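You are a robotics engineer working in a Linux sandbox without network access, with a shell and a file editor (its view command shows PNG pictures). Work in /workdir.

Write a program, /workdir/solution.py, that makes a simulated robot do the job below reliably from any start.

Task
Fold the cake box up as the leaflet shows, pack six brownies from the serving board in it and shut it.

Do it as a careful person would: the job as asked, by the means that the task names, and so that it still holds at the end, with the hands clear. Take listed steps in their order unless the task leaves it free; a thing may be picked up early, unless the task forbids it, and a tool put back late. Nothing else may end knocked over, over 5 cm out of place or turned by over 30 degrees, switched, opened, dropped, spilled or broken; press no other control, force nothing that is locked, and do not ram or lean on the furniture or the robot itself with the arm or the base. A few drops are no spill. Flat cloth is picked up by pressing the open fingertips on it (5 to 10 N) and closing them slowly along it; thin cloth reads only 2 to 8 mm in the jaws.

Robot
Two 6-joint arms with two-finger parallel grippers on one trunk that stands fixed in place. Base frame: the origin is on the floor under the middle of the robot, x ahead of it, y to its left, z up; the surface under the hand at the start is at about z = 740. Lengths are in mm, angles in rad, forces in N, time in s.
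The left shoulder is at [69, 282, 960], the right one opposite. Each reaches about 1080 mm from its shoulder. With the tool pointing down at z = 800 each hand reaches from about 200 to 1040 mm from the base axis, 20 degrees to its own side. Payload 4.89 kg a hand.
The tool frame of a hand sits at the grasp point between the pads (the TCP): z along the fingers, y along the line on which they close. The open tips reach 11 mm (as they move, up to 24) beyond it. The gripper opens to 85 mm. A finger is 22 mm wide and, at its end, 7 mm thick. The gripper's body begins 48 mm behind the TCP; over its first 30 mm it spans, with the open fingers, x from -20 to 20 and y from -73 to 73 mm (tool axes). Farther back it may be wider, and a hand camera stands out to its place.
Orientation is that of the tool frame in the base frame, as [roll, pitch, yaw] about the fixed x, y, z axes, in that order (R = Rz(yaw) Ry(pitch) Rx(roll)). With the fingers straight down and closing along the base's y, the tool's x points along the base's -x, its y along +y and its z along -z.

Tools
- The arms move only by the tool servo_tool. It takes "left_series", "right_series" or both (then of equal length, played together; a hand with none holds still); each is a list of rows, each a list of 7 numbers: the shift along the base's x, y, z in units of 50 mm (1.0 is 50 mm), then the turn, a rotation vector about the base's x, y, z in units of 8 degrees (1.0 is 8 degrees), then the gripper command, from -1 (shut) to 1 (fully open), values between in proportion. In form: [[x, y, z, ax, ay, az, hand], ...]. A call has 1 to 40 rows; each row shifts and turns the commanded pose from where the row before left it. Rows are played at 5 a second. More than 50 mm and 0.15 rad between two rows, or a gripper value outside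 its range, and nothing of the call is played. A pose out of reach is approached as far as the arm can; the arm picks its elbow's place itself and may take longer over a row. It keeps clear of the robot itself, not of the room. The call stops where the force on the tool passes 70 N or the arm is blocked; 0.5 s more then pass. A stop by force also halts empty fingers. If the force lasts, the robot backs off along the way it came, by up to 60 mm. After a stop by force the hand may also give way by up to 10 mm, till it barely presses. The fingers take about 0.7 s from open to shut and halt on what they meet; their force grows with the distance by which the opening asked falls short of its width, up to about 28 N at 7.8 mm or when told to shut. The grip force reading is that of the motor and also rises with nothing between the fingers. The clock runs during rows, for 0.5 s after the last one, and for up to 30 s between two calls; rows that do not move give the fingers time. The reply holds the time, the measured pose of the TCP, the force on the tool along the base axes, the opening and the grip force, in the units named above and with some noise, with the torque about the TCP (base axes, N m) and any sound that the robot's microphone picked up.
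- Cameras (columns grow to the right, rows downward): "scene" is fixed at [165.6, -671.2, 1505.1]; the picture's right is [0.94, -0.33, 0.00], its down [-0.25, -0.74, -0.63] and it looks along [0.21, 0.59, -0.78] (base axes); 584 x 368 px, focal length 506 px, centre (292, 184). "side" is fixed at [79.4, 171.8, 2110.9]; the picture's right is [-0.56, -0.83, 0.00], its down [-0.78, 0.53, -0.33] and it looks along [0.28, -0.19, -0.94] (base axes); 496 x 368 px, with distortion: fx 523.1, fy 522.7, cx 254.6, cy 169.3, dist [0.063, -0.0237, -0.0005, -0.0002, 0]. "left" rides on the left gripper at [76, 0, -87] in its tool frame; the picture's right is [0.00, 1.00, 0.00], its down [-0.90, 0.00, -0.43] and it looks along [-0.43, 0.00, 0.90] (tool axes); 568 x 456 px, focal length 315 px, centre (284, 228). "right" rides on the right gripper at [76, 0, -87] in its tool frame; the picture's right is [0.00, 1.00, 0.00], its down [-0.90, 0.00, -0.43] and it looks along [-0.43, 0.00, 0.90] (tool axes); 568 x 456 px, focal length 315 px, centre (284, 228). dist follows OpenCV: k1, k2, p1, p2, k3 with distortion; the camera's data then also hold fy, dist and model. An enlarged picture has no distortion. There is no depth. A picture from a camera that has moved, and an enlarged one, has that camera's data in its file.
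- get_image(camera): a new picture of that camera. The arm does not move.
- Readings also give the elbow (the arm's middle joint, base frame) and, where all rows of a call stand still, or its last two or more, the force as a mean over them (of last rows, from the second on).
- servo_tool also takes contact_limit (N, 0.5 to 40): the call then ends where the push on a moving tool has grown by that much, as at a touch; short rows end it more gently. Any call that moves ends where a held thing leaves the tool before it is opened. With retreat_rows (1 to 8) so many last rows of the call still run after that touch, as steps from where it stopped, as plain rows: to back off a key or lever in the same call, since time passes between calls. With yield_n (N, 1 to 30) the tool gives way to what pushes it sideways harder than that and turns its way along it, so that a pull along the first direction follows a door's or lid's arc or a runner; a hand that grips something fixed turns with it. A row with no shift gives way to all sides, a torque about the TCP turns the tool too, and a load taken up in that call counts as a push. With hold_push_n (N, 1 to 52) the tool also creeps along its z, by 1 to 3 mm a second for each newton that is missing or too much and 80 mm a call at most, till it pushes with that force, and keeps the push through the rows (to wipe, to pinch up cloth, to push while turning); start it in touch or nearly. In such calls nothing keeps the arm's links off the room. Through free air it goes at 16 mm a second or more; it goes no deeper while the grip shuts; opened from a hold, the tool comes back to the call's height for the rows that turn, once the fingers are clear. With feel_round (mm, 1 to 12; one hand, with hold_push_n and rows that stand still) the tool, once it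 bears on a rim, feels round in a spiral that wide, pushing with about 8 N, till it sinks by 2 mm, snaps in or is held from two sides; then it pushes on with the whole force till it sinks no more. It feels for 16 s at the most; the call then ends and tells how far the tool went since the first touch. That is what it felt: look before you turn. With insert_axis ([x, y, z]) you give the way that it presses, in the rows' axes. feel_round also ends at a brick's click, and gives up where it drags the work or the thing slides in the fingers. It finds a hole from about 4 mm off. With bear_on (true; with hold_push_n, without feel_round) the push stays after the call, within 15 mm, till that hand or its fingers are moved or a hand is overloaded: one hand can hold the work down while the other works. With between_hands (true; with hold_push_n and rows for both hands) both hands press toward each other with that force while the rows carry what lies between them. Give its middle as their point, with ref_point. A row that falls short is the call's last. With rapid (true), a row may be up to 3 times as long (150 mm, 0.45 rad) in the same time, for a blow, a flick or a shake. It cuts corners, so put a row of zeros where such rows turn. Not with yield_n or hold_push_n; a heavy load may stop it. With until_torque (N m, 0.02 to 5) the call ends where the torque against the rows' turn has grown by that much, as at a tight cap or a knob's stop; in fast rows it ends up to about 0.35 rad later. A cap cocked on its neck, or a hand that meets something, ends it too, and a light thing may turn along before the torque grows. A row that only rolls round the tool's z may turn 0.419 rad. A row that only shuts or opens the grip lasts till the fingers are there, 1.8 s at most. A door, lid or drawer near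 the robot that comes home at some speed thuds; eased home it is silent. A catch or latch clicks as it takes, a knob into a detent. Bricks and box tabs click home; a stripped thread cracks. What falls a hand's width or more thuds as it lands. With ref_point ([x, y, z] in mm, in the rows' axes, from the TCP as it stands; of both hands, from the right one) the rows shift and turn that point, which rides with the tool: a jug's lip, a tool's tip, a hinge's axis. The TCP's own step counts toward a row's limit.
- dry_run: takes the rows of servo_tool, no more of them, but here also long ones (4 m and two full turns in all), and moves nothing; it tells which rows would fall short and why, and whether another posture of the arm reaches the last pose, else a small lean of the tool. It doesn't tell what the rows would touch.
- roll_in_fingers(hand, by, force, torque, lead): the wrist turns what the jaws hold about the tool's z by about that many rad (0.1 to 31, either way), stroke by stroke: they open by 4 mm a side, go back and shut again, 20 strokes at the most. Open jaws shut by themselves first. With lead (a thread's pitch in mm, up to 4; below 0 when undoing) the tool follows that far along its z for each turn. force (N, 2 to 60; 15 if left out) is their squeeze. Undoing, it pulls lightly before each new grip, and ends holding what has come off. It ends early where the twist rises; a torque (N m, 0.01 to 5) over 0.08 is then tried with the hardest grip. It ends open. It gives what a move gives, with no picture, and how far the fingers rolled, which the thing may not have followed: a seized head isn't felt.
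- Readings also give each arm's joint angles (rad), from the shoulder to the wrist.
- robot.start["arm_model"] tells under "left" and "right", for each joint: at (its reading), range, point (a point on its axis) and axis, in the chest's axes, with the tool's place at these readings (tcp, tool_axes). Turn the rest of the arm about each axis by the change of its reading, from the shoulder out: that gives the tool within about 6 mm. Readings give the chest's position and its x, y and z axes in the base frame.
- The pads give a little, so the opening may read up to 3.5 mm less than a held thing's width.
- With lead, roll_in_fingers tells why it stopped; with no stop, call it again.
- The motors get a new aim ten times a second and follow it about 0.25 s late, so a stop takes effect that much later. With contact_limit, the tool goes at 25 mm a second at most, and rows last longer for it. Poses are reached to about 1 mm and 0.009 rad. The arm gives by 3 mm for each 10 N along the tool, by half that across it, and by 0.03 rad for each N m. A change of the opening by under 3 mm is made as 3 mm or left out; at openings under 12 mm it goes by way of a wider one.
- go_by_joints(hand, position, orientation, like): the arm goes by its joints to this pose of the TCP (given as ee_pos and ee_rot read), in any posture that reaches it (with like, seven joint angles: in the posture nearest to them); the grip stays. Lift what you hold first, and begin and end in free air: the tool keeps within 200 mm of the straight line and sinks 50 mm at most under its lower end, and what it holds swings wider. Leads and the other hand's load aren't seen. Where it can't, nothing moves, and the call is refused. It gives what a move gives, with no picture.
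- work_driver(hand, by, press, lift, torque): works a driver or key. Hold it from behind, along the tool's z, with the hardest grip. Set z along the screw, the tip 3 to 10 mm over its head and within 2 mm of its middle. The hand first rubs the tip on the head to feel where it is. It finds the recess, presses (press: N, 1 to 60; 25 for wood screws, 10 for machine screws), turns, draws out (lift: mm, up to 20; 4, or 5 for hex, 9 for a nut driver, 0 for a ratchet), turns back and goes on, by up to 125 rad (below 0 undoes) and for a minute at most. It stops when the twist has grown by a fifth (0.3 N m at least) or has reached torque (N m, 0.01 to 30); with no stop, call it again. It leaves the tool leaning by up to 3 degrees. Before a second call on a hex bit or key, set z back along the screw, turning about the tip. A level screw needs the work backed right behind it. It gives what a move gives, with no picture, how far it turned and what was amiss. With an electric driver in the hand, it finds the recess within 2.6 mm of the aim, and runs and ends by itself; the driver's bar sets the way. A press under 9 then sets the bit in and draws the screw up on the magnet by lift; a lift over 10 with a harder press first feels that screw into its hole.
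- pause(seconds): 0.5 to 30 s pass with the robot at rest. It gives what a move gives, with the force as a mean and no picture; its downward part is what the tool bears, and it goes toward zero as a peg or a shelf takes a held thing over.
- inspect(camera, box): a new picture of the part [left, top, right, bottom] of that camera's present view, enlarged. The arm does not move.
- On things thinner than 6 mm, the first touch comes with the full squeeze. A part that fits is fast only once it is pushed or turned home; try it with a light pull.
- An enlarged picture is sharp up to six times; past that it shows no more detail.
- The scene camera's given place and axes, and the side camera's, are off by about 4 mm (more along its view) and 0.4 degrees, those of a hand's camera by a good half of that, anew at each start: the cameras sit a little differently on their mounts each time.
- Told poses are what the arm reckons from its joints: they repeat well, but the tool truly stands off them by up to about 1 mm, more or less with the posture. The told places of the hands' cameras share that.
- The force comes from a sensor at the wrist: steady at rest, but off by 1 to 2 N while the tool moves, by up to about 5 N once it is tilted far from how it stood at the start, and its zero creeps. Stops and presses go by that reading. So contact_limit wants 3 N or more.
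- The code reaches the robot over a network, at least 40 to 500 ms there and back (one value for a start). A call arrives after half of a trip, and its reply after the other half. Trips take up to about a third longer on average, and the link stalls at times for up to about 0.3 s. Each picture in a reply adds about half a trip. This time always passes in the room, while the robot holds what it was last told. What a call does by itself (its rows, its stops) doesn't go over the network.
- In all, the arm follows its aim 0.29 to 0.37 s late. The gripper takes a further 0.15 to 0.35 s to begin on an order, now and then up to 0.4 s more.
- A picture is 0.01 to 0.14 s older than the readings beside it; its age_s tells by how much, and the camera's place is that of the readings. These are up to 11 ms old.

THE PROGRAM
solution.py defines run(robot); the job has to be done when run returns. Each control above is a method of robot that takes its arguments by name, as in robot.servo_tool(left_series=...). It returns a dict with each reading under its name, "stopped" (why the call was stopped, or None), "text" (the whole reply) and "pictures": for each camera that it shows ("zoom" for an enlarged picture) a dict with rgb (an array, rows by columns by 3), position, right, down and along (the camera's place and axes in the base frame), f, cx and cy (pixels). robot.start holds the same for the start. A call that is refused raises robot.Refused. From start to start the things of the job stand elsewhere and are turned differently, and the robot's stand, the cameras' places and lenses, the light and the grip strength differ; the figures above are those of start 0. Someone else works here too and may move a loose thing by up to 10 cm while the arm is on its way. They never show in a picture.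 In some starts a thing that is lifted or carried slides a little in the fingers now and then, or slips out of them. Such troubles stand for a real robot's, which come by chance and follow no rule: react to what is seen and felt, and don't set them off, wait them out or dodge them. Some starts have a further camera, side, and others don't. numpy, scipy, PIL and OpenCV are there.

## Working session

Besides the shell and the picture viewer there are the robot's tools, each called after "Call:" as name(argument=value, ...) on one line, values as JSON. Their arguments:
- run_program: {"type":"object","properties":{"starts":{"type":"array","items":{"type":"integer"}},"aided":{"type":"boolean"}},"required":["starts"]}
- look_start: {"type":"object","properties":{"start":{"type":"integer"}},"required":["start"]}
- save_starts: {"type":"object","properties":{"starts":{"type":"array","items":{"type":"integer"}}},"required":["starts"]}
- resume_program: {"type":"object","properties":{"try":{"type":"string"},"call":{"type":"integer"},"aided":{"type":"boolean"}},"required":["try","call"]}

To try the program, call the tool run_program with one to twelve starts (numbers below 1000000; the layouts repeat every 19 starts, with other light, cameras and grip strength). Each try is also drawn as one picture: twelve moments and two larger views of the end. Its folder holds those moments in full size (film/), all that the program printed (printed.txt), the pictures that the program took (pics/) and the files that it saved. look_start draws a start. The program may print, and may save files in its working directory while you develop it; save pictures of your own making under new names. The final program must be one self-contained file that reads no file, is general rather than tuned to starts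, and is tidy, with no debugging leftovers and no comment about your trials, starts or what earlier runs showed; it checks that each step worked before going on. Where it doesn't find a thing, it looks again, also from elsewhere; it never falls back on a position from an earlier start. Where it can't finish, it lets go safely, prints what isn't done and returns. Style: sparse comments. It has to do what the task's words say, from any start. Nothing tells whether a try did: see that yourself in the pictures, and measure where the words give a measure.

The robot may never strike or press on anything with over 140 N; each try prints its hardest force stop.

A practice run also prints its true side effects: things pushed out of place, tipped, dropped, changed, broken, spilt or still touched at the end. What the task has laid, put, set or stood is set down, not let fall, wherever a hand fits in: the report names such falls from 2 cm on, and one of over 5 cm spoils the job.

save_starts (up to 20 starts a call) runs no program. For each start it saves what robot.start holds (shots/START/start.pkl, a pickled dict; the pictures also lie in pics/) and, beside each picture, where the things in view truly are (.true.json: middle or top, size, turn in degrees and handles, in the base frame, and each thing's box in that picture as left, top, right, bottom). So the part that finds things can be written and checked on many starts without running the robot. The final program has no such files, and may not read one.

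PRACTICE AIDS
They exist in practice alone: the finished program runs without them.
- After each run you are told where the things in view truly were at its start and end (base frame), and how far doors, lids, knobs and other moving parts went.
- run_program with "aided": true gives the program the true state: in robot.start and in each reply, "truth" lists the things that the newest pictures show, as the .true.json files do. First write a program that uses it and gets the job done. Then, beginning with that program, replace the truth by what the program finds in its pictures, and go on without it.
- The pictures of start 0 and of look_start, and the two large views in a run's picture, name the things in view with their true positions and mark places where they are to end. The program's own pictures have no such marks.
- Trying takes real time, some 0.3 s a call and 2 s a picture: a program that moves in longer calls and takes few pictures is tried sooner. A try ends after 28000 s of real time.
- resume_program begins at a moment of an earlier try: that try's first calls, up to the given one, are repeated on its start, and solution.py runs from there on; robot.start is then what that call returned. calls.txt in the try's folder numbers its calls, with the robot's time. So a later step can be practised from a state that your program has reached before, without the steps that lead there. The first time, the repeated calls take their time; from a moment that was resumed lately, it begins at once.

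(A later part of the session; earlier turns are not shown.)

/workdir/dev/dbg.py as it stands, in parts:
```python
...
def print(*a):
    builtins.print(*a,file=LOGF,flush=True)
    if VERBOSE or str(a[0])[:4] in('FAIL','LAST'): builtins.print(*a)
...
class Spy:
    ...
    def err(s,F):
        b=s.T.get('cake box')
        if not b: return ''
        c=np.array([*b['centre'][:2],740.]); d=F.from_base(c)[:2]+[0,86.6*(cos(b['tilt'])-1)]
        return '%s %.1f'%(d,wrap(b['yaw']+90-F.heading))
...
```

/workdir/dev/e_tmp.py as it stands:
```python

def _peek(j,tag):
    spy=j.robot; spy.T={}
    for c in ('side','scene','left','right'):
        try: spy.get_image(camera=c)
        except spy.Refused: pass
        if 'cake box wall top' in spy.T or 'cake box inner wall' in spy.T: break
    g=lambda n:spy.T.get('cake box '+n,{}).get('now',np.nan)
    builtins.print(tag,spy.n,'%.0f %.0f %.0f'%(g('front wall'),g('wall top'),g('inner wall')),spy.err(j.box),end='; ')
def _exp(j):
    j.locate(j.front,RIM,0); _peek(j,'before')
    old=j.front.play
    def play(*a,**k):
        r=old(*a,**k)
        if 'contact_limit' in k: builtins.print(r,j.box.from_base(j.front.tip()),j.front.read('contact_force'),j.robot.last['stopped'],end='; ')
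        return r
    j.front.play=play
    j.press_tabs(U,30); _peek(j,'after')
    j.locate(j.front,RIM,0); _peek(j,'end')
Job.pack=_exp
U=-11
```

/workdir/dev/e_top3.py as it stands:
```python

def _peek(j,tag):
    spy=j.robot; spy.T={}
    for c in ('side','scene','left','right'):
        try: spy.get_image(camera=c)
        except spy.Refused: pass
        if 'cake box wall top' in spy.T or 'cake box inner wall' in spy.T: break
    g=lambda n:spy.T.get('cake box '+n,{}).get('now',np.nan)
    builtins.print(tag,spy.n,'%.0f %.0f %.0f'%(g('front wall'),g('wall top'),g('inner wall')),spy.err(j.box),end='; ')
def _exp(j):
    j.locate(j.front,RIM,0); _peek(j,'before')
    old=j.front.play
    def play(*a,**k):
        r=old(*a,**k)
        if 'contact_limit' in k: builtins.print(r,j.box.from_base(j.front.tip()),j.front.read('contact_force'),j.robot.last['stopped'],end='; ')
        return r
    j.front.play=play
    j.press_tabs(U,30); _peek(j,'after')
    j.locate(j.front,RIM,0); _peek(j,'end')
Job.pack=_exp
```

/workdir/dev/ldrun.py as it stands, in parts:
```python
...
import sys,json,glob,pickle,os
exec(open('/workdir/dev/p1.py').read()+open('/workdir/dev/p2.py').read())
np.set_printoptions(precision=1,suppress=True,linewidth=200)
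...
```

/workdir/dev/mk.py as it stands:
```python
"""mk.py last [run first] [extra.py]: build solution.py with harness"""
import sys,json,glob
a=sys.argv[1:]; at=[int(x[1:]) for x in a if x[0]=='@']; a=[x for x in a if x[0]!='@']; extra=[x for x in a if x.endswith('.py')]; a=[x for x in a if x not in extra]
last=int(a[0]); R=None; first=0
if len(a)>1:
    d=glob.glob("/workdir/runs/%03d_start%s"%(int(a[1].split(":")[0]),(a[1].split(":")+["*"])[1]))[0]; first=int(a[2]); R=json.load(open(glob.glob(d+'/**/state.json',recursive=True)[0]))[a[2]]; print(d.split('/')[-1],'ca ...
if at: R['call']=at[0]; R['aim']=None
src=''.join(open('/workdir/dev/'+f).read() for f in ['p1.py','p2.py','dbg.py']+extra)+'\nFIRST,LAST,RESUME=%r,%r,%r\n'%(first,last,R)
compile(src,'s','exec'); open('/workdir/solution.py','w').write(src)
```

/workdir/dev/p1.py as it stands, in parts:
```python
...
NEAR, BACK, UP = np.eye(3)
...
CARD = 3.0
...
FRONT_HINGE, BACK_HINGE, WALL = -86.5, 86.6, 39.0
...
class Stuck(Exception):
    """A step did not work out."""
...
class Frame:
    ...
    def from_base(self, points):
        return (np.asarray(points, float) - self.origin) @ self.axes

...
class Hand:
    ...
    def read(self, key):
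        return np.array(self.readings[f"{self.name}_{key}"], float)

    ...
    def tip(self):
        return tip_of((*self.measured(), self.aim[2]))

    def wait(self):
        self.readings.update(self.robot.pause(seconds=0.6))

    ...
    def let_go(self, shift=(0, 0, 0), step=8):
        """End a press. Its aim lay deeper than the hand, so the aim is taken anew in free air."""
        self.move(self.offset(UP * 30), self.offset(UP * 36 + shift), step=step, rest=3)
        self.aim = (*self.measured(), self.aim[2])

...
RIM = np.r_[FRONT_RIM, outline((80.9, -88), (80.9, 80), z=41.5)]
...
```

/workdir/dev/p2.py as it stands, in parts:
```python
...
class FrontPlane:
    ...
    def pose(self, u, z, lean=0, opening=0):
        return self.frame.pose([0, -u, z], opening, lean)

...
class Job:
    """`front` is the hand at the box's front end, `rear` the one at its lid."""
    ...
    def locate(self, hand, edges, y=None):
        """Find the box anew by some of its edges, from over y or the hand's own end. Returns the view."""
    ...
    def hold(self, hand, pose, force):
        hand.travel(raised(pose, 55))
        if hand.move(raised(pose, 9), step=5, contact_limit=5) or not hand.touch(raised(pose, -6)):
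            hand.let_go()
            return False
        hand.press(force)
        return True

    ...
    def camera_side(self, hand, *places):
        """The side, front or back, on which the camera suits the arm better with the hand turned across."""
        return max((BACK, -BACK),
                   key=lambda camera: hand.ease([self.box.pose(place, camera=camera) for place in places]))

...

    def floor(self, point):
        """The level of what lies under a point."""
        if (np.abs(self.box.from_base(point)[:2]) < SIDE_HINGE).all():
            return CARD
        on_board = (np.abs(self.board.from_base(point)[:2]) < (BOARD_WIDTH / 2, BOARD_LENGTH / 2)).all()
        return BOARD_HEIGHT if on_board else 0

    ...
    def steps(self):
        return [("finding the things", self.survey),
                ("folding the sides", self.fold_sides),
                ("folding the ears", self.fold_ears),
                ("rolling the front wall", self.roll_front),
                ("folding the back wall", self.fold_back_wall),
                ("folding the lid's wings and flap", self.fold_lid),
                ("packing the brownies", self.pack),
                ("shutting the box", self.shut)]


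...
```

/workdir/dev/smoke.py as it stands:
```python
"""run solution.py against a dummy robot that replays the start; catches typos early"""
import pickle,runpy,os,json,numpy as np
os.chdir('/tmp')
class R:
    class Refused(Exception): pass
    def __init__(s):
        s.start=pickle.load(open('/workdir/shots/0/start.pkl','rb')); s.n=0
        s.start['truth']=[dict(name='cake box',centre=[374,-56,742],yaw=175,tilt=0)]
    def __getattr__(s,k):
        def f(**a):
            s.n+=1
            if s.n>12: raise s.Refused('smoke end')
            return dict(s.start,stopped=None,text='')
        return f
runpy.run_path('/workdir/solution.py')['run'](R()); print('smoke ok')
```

Call:
resume_program(try="179_start321", call=239, aided=true)

```text
start 321: the program ran to its end; ended at 660 s after 11 calls; force stops 0; side effects: none; picture: runs/180_start321/film.png
truly, at the start (base frame, mm): cake box middle [638.0, 193.0, 741.0], turned 146.0 degrees; brownie middle [771.0, 7.0, 759.0], turned -137.0 degrees; cake box inside top [637.0, 192.0, 743.0], turned 146.0 degrees; brownie middle [626.0, -152.0, 759.0], turned -135.0 degrees; brownie middle [818.0, 62.0, 759.0], turned -130.0 degrees; brownie middle [725.0, -48.0, 759.0], turned -132.0 degrees; brownie middle [672.0, -97.0, 759.0], turned -128.0 degrees; brownie middle [579.0, -207.0, 759.0], turned -131.0 degrees; cake box right front ear middle [615.0, 339.0, 741.0], turned to 0.0 degrees (shut 90.0, open 0.0); cake box inner wall middle [723.0, 319.0, 741.0], turned to 0.0 degrees (shut 90.0, open 0.0); cake box wall top middle [711.0, 300.0, 741.0], turned to 0.0 degrees (shut 90.0, open 0.0); cake box front wall middle [698.0, 281.0, 741.0], turned to -0.0 degrees (shut 90.0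, open 0.0); cake box right side middle [554.0, 250.0, 741.0], turned to 0.0 degrees (shut 90.0, open 0.0); cake box left front ear middle [782.0, 225.0, 741.0], turned to 0.0 degrees (shut 90.0, open 0.0); cake box left side middle [722.0, 136.0, 741.0], turned to 0.0 degrees (shut 90.0, open 0.0); cake box right back ear middle [495.0, 163.0, 741.0], turned to 0.0 degrees (shut 90.0, open 0.0)
truly, at the end (base frame, mm): cake box middle [631.0, 143.0, 741.0], turned 140.0 degrees; brownie middle [771.0, 7.0, 759.0], turned -137.0 degrees; cake box inside top [630.0, 142.0, 743.0], turned 140.0 degrees; brownie middle [626.0, -152.0, 759.0], turned -135.0 degrees; brownie middle [818.0, 62.0, 759.0], turned -130.0 degrees; brownie middle [725.0, -48.0, 759.0], turned -132.0 degrees; brownie middle [672.0, -97.0, 759.0], turned -128.0 degrees; brownie middle [579.0, -207.0, 759.0], turned -131.0 degrees; cake box wall top middle [684.0, 207.0, 781.0], turned to 87.3 degrees (shut 90.0, open 0.0); cake box left side middle [694.0, 91.0, 761.0], turned to 88.7 degrees (shut 90.0, open 0.0); cake box inner wall middle [682.0, 205.0, 762.0], turned to 91.6 degrees (shut 90.0, open 0.0); cake box right side middle [568.0, 196.0, 761.0], turned to 88.7 degrees (shut 90.0, open 0.0); cake box front wall middle [687.0, 210.0, 761.0], turned to 89.2 degrees (shut 90.0, open 0.0); cake box left back ear middle [621.0, 38.0, 761.0], turned to 80.9 degrees (shut 90.0, open 0.0); cake box right front ear middle [640.0, 244.0, 761.0], turned to 89.5 degrees (shut 90.0, open 0.0); cake box right back ear middle [529.0, 115.0, 761.0], turned to 80.8 degrees (shut 90.0, open 0.0)
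truly, parts that move: cake box right front ear turns from 90 (shut) to 0 (open) degrees: 0 at the start, 0 to 90.9 on the way, 89.5 at the end; cake box inner wall turns from 90 (shut) to 0 (open) degrees: 0 at the start, 0 to 101.4 on the way, 91.6 at the end; cake box wall top turns from 90 (shut) to 0 (open) degrees: 0 at the start, 0 to 87.3 on the way, 87.3 at the end; cake box front wall turns from 90 (shut) to 0 (open) degrees: -0 at the start, -0 to 90.6 on the way, 89.2 at the end; cake box right side turns from 90 (shut) to 0 (open) degrees: 0 at the start, 0 to 88.7 on the way, 88.7 at the end; cake box left front ear turns from 90 (shut) to 0 (open) degrees: 0 at the start, 0 to 90.2 on the way, 89.5 at the end; cake box left side turns from 90 (shut) to 0 (open) degrees: 0 at the start, 0 to 88.8 on the way, 88.7 at the end; cake box right back ear turns from 90 (shut) to 0 (open) degrees: 0 at the start, 0 to 89.4 on the way, 80.8 at the end
before 243 89 78 101 [0.7 1.8] -0.1; True [ -0.4 -74.3  36.4] [-0.4 -0.6  1.8] stopped in row 14 (left hand): the force on the tool changed by as much as was asked; the commanded pose now lies on the row's line, as far along as the tool got; after 247 89 87 92 [-0.3 -1.7] -0.1; end 250 89 87 92 [-0.9  2. ] -0.2; LAST 6 packing the brownies call 250 t659 fw=89 inw=92 Lbe=81 Lfe=90 Ls=89 Rfe=90 Rs=89 wtop=87
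```

```bash
cd /workdir && (cat dev/e_top3.py; echo "U=-7.5") > dev/e_tmp.py; python dev/mk.py 6 179:321 6 e_tmp.py; sed -n 78,122p solution.py; grep -n -A5 "def camera_side" solution.py
```

```text
179_start321 call 239
class Frame:
    """A frame on the table whose y points along `heading`; `side` = -1 mirrors its x."""

    def __init__(self, x, y, heading, side=1):
        self.origin, self.heading, self.side = np.array([x, y, TABLE]), heading, side
        self.axes = np.array([[side * sin(heading), cos(heading), 0],
                              [-side * cos(heading), sin(heading), 0], [0, 0, 1]])

    def shifted(self, dx, dy, turn=0):
        return Frame(*self.to_base([dx, dy, 0])[:2], self.heading + turn, self.side)

    def squared_to(self, other, turn=0):
        """This frame, turned by quarter turns till it points about like `other`, and on by `turn`."""
        heading = other.heading + wrap(self.heading - other.heading, 90) + turn
        return Frame(*self.origin[:2], heading, other.side)

    def to_base(self, points):
        return np.asarray(points, float) @ self.axes.T + self.origin

    def from_base(self, points):
        return (np.asarray(points, float) - self.origin) @ self.axes

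    def patch(self, xs, ys, z):
        """A level grid of points in the base frame, with one row for each y."""
        return self.to_base(np.dstack([*np.meshgrid(xs, ys), np.full((len(ys), len(xs)), z)]))

    def pose(self, at, opening=0, lean=0, toward=BACK, camera=NEAR):
        """The hand with the middle of its fingertips at `at`, leaning to the side `toward`."""
        z = self.axes @ (-unit(toward) * sin(lean) - UP * cos(lean))
        y = unit(np.cross(z, self.axes @ camera))
        return self.to_base(at) - z * tip_reach(opening), np.c_[np.cross(y, z), y, z], opening

    def grip(self, z, opening, lean):
        """The hand round what stands at the origin, with the lowest corner of its fingertips at z."""
        return self.pose([-5 * sin(lean), 0, z + FINGER * sin(lean)], opening, lean, NEAR)

    def jaws(self, one, other):
        """The hand with the inner corners of its fingertips at two points (y, z)."""
        front, back = sorted((np.array(one, float), np.array(other, float)), key=lambda p: p[0])
        return self.pose([0, *(front + back) / 2], np.linalg.norm(back - front), -bearing(back - front))


# ---------------------------------------------------------------- arms


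762:    def camera_side(self, hand, *places):
763-        """The side, front or back, on which the camera suits the arm better with the hand turned across."""
764-        return max((BACK, -BACK),
765-                   key=lambda camera: hand.ease([self.box.pose(place, camera=camera) for place in places]))
766-
767-    def feel_table(self, hand, hinge, out, camera, clear):
```

Call:
resume_program(try="179_start321", call=239, aided=true)

```text
start 321: the program ran to its end; ended at 660 s after 11 calls; force stops 0; side effects: none; picture: runs/181_start321/film.png
truly, at the start (base frame, mm): cake box middle [638.0, 193.0, 741.0], turned 146.0 degrees; brownie middle [771.0, 7.0, 759.0], turned -137.0 degrees; cake box inside top [637.0, 192.0, 743.0], turned 146.0 degrees; brownie middle [626.0, -152.0, 759.0], turned -135.0 degrees; brownie middle [818.0, 62.0, 759.0], turned -130.0 degrees; brownie middle [725.0, -48.0, 759.0], turned -132.0 degrees; brownie middle [672.0, -97.0, 759.0], turned -128.0 degrees; brownie middle [579.0, -207.0, 759.0], turned -131.0 degrees; cake box right front ear middle [615.0, 339.0, 741.0], turned to 0.0 degrees (shut 90.0, open 0.0); cake box inner wall middle [723.0, 319.0, 741.0], turned to 0.0 degrees (shut 90.0, open 0.0); cake box wall top middle [711.0, 300.0, 741.0], turned to 0.0 degrees (shut 90.0, open 0.0); cake box front wall middle [698.0, 281.0, 741.0], turned to -0.0 degrees (shut 90.0, open 0.0); cake box right side middle [554.0, 250.0, 741.0], turned to 0.0 degrees (shut 90.0, open 0.0); cake box left front ear middle [782.0, 225.0, 741.0], turned to 0.0 degrees (shut 90.0, open 0.0); cake box left side middle [722.0, 136.0, 741.0], turned to 0.0 degrees (shut 90.0, open 0.0); cake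 box right back ear middle [495.0, 163.0, 741.0], turned to 0.0 degrees (shut 90.0, open 0.0)
truly, at the end (base frame, mm): cake box middle [629.0, 141.0, 741.0], turned 140.0 degrees; brownie middle [771.0, 7.0, 759.0], turned -137.0 degrees; cake box inside top [628.0, 140.0, 743.0], turned 140.0 degrees; brownie middle [626.0, -152.0, 759.0], turned -135.0 degrees; brownie middle [818.0, 62.0, 759.0], turned -130.0 degrees; brownie middle [725.0, -48.0, 759.0], turned -132.0 degrees; brownie middle [672.0, -97.0, 759.0], turned -128.0 degrees; brownie middle [579.0, -207.0, 759.0], turned -131.0 degrees; cake box wall top middle [683.0, 205.0, 781.0], turned to 85.5 degrees (shut 90.0, open 0.0); cake box left side middle [692.0, 88.0, 761.0], turned to 88.6 degrees (shut 90.0, open 0.0); cake box inner wall middle [680.0, 202.0, 762.0], turned to 93.4 degrees (shut 90.0, open 0.0); cake box right side middle [566.0, 194.0, 761.0], turned to 88.6 degrees (shut 90.0, open 0.0); cake box front wall middle [685.0, 208.0, 761.0], turned to 89.2 degrees (shut 90.0, open 0.0); cake box left back ear middle [619.0, 36.0, 761.0], turned to 80.6 degrees (shut 90.0, open 0.0); cake box right front ear middle [639.0, 242.0, 761.0], turned to 89.5 degrees (shut 90.0, open 0.0); cake box right back ear middle [527.0, 113.0, 761.0], turned to 80.7 degrees (shut 90.0, open 0.0)
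truly, parts that move: cake box right front ear turns from 90 (shut) to 0 (open) degrees: 0 at the start, 0 to 89.5 on the way, 89.5 at the end; cake box inner wall turns from 90 (shut) to 0 (open) degrees: 0 at the start, 0 to 101.1 on the way, 93.4 at the end; cake box wall top turns from 90 (shut) to 0 (open) degrees: 0 at the start, 0 to 85.5 on the way, 85.5 at the end; cake box front wall turns from 90 (shut) to 0 (open) degrees: -0 at the start, -0 to 89.4 on the way, 89.2 at the end; cake box right side turns from 90 (shut) to 0 (open) degrees: 0 at the start, 0 to 88.6 on the way, 88.6 at the end; cake box left front ear turns from 90 (shut) to 0 (open) degrees: 0 at the start, 0 to 0 on the way, 0 at the end; cake box left side turns from 90 (shut) to 0 (open) degrees: 0 at the start, 0 to 88.6 on the way, 88.6 at the end; cake box right back ear turns from 90 (shut) to 0 (open) degrees: 0 at the start, 0 to 80.7 on the way, 80.7 at the end
before 243 89 78 101 [0.7 1.8] -0.1; True [ -0.4 -78.8  42.3] [ 0.2 -1.2  2.9] stopped in row 14 (left hand): the force on the tool changed by as much as was asked; the commanded pose now lies on the row's line, as far along as the tool got; after 247 89 86 93 [-0.1  1.2] -0.1; end 250 89 86 93 [-0.5  2. ] -0.1; LAST 6 packing the brownies call 250 t659 fw=89 inw=93 Lbe=81 Ls=89 Rbe=81 Rfe=90 Rs=89 wtop=86
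```

```bash
cd /workdir && cat > dev/e_top4.py <<'E'

def _peek(j,tag):
    spy=j.robot; spy.T={}
    for c in ('side','scene','left','right'):
        try: spy.get_image(camera=c)
        except spy.Refused: pass
        if 'cake box wall top' in spy.T or 'cake box inner wall' in spy.T: break
    g=lambda n:spy.T.get('cake box '+n,{}).get('now',np.nan)
    builtins.print(tag,spy.n,'%.0f %.0f %.0f'%(g('front wall'),g('wall top'),g('inner wall')),spy.err(j.box),end='; ')
def _exp(j):
    hand=j.front
    j.locate(hand,RIM,0); _peek(j,'before')
    at=[0,Y,42]
    camera=j.camera_side(hand,at) if CROSS else NEAR
    r=j.hold(hand,j.box.pose(at,camera=camera),30); builtins.print(r,j.box.from_base(hand.tip()),hand.read('contact_force'),end='; ')
    _peek(j,'held'); hand.wait(); _peek(j,'held'); hand.wait(); _peek(j,'held')
    hand.let_go(); _peek(j,'after')
    j.locate(j.front,RIM,0); _peek(j,'end')
Job.pack=_exp
E
(cat dev/e_top4.py; echo "Y=-73; CROSS=1") > dev/e_tmp.py; python dev/mk.py 6 179:321 6 e_tmp.py
```

```text
179_start321 call 239
```

Call:
resume_program(try="179_start321", call=239, aided=true)

```text
start 321: the program ran to its end; ended at 670 s after 18 calls; force stops 0; side effects: none; picture: runs/182_start321/film.png
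truly, at the start (base frame, mm): cake box middle [638.0, 193.0, 741.0], turned 146.0 degrees; brownie middle [771.0, 7.0, 759.0], turned -137.0 degrees; cake box inside top [637.0, 192.0, 743.0], turned 146.0 degrees; brownie middle [626.0, -152.0, 759.0], turned -135.0 degrees; brownie middle [818.0, 62.0, 759.0], turned -130.0 degrees; brownie middle [725.0, -48.0, 759.0], turned -132.0 degrees; brownie middle [672.0, -97.0, 759.0], turned -128.0 degrees; brownie middle [579.0, -207.0, 759.0], turned -131.0 degrees; cake box right front ear middle [615.0, 339.0, 741.0], turned to 0.0 degrees (shut 90.0, open 0.0); cake box inner wall middle [723.0, 319.0, 741.0], turned to 0.0 degrees (shut 90.0, open 0.0); cake box wall top middle [711.0, 300.0, 741.0], turned to 0.0 degrees (shut 90.0, open 0.0); cake box front wall middle [698.0, 281.0, 741.0], turned to -0.0 degrees (shut 90.0, open 0.0); cake box right side middle [554.0, 250.0, 741.0], turned to 0.0 degrees (shut 90.0, open 0.0); cake box left front ear middle [782.0, 225.0, 741.0], turned to 0.0 degrees (shut 90.0, open 0.0); cake box left side middle [722.0, 136.0, 741.0], turned to 0.0 degrees (shut 90.0, open 0.0); cake box right back ear middle [495.0, 163.0, 741.0], turned to 0.0 degrees (shut 90.0, open 0.0)
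truly, at the end (base frame, mm): cake box middle [629.0, 141.0, 741.0], turned 140.0 degrees; brownie middle [771.0, 7.0, 759.0], turned -137.0 degrees; cake box inside top [628.0, 140.0, 743.0], turned 140.0 degrees; brownie middle [626.0, -152.0, 759.0], turned -135.0 degrees; brownie middle [818.0, 62.0, 759.0], turned -130.0 degrees; brownie middle [725.0, -48.0, 759.0], turned -132.0 degrees; brownie middle [672.0, -97.0, 759.0], turned -128.0 degrees; brownie middle [579.0, -207.0, 759.0], turned -131.0 degrees; cake box wall top middle [682.0, 205.0, 780.0], turned to 90.9 degrees (shut 90.0, open 0.0); cake box left side middle [692.0, 88.0, 761.0], turned to 89.0 degrees (shut 90.0, open 0.0); cake box inner wall middle [680.0, 202.0, 761.0], turned to 88.0 degrees (shut 90.0, open 0.0); cake box right side middle [566.0, 193.0, 761.0], turned to 89.0 degrees (shut 90.0, open 0.0); cake box front wall middle [685.0, 207.0, 761.0], turned to 89.2 degrees (shut 90.0, open 0.0); cake box left back ear middle [619.0, 36.0, 761.0], turned to 81.0 degrees (shut 90.0, open 0.0); cake box right front ear middle [638.0, 242.0, 761.0], turned to 89.5 degrees (shut 90.0, open 0.0); cake box right back ear middle [527.0, 113.0, 761.0], turned to 81.0 degrees (shut 90.0, open 0.0)
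truly, parts that move: cake box right front ear turns from 90 (shut) to 0 (open) degrees: 0 at the start, 0 to 89.5 on the way, 89.5 at the end; cake box inner wall turns from 90 (shut) to 0 (open) degrees: 0 at the start, 0 to 101.1 on the way, 88 at the end; cake box wall top turns from 90 (shut) to 0 (open) degrees: 0 at the start, 0 to 90.9 on the way, 90.9 at the end; cake box front wall turns from 90 (shut) to 0 (open) degrees: -0 at the start, -0 to 89.5 on the way, 89.2 at the end; cake box right side turns from 90 (shut) to 0 (open) degrees: 0 at the start, 0 to 89 on the way, 89 at the end; cake box left front ear turns from 90 (shut) to 0 (open) degrees: 0 at the start, 0 to 0 on the way, 0 at the end; cake box left side turns from 90 (shut) to 0 (open) degrees: 0 at the start, 0 to 89 on the way, 89 at the end; cake box right back ear turns from 90 (shut) to 0 (open) degrees: 0 at the start, 0 to 81 on the way, 81 at the end
before 243 89 78 101 [0.7 1.8] -0.1; True [ -1.6 -71.9  41.4] [-7.1  1.5 29.1]; held 248 90 90 89 [-0.   1.1] -0.1; held 250 89 90 88 [-0.   1.1] -0.1; held 252 89 91 88 [-0.   1.1] -0.1; after 254 89 91 88 [-0.   1.1] -0.1; end 257 89 91 88 [-0.9  1.9] -0.2; LAST 6 packing the brownies call 257 t670 fw=89 inw=88 Lbe=81 Ls=89 Rbe=81 Rfe=90 Rs=89 wtop=91
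```

```bash
cd /workdir && cp dev/p2_174.py dev/p2.py && python - <<'E'
s=open('dev/p2.py').read()
old="    def floor(self, point):\n"
assert s.count(old)==1
s=s.replace(old,'''    def press_tabs_home(self):
        """Tipping the tray may have drawn the tabs up a little in their slots."""
        hand, top = self.front, [0, FRONT_HINGE + 12, WALL + CARD]
        for _ in range(3):
            self.locate(hand, RIM, 0)
            if self.hold(hand, self.box.pose(top, camera=self.camera_side(hand, top)), 30):
                hand.let_go()
                return
        raise Stuck("the front wall's top was not to be felt")

'''+old)
old='''                ("packing the brownies", self.pack),
'''
s=s.replace(old,'''                ("pressing the tabs home", self.press_tabs_home),
'''+old)
open('dev/p2.py','w').write(s)
E
cat dev/p1.py dev/p2.py > solution.py && python dev/smoke.py; awk 'length>110' solution.py; diff dev/sol_174.py solution.py; cp solution.py dev/sol_183.py; cp dev/p2.py dev/p2_183.py
```

```text
Stopped, as smoke end. Not done: finding the things, folding the sides, folding the ears, rolling the front wall, folding the back wall, folding the lid's wings and flap, pressing the tabs home, packing the brownies, shutting the box.
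smoke ok
1049a1050,1059
>     def press_tabs_home(self):
>         """Tipping the tray may have drawn the tabs up a little in their slots."""
>         hand, top = self.front, [0, FRONT_HINGE + 12, WALL + CARD]
>         for _ in range(3):
>             self.locate(hand, RIM, 0)
>             if self.hold(hand, self.box.pose(top, camera=self.camera_side(hand, top)), 30):
>                 hand.let_go()
>                 return
>         raise Stuck("the front wall's top was not to be felt")
> 
1304a1315
>                 ("pressing the tabs home", self.press_tabs_home),
```

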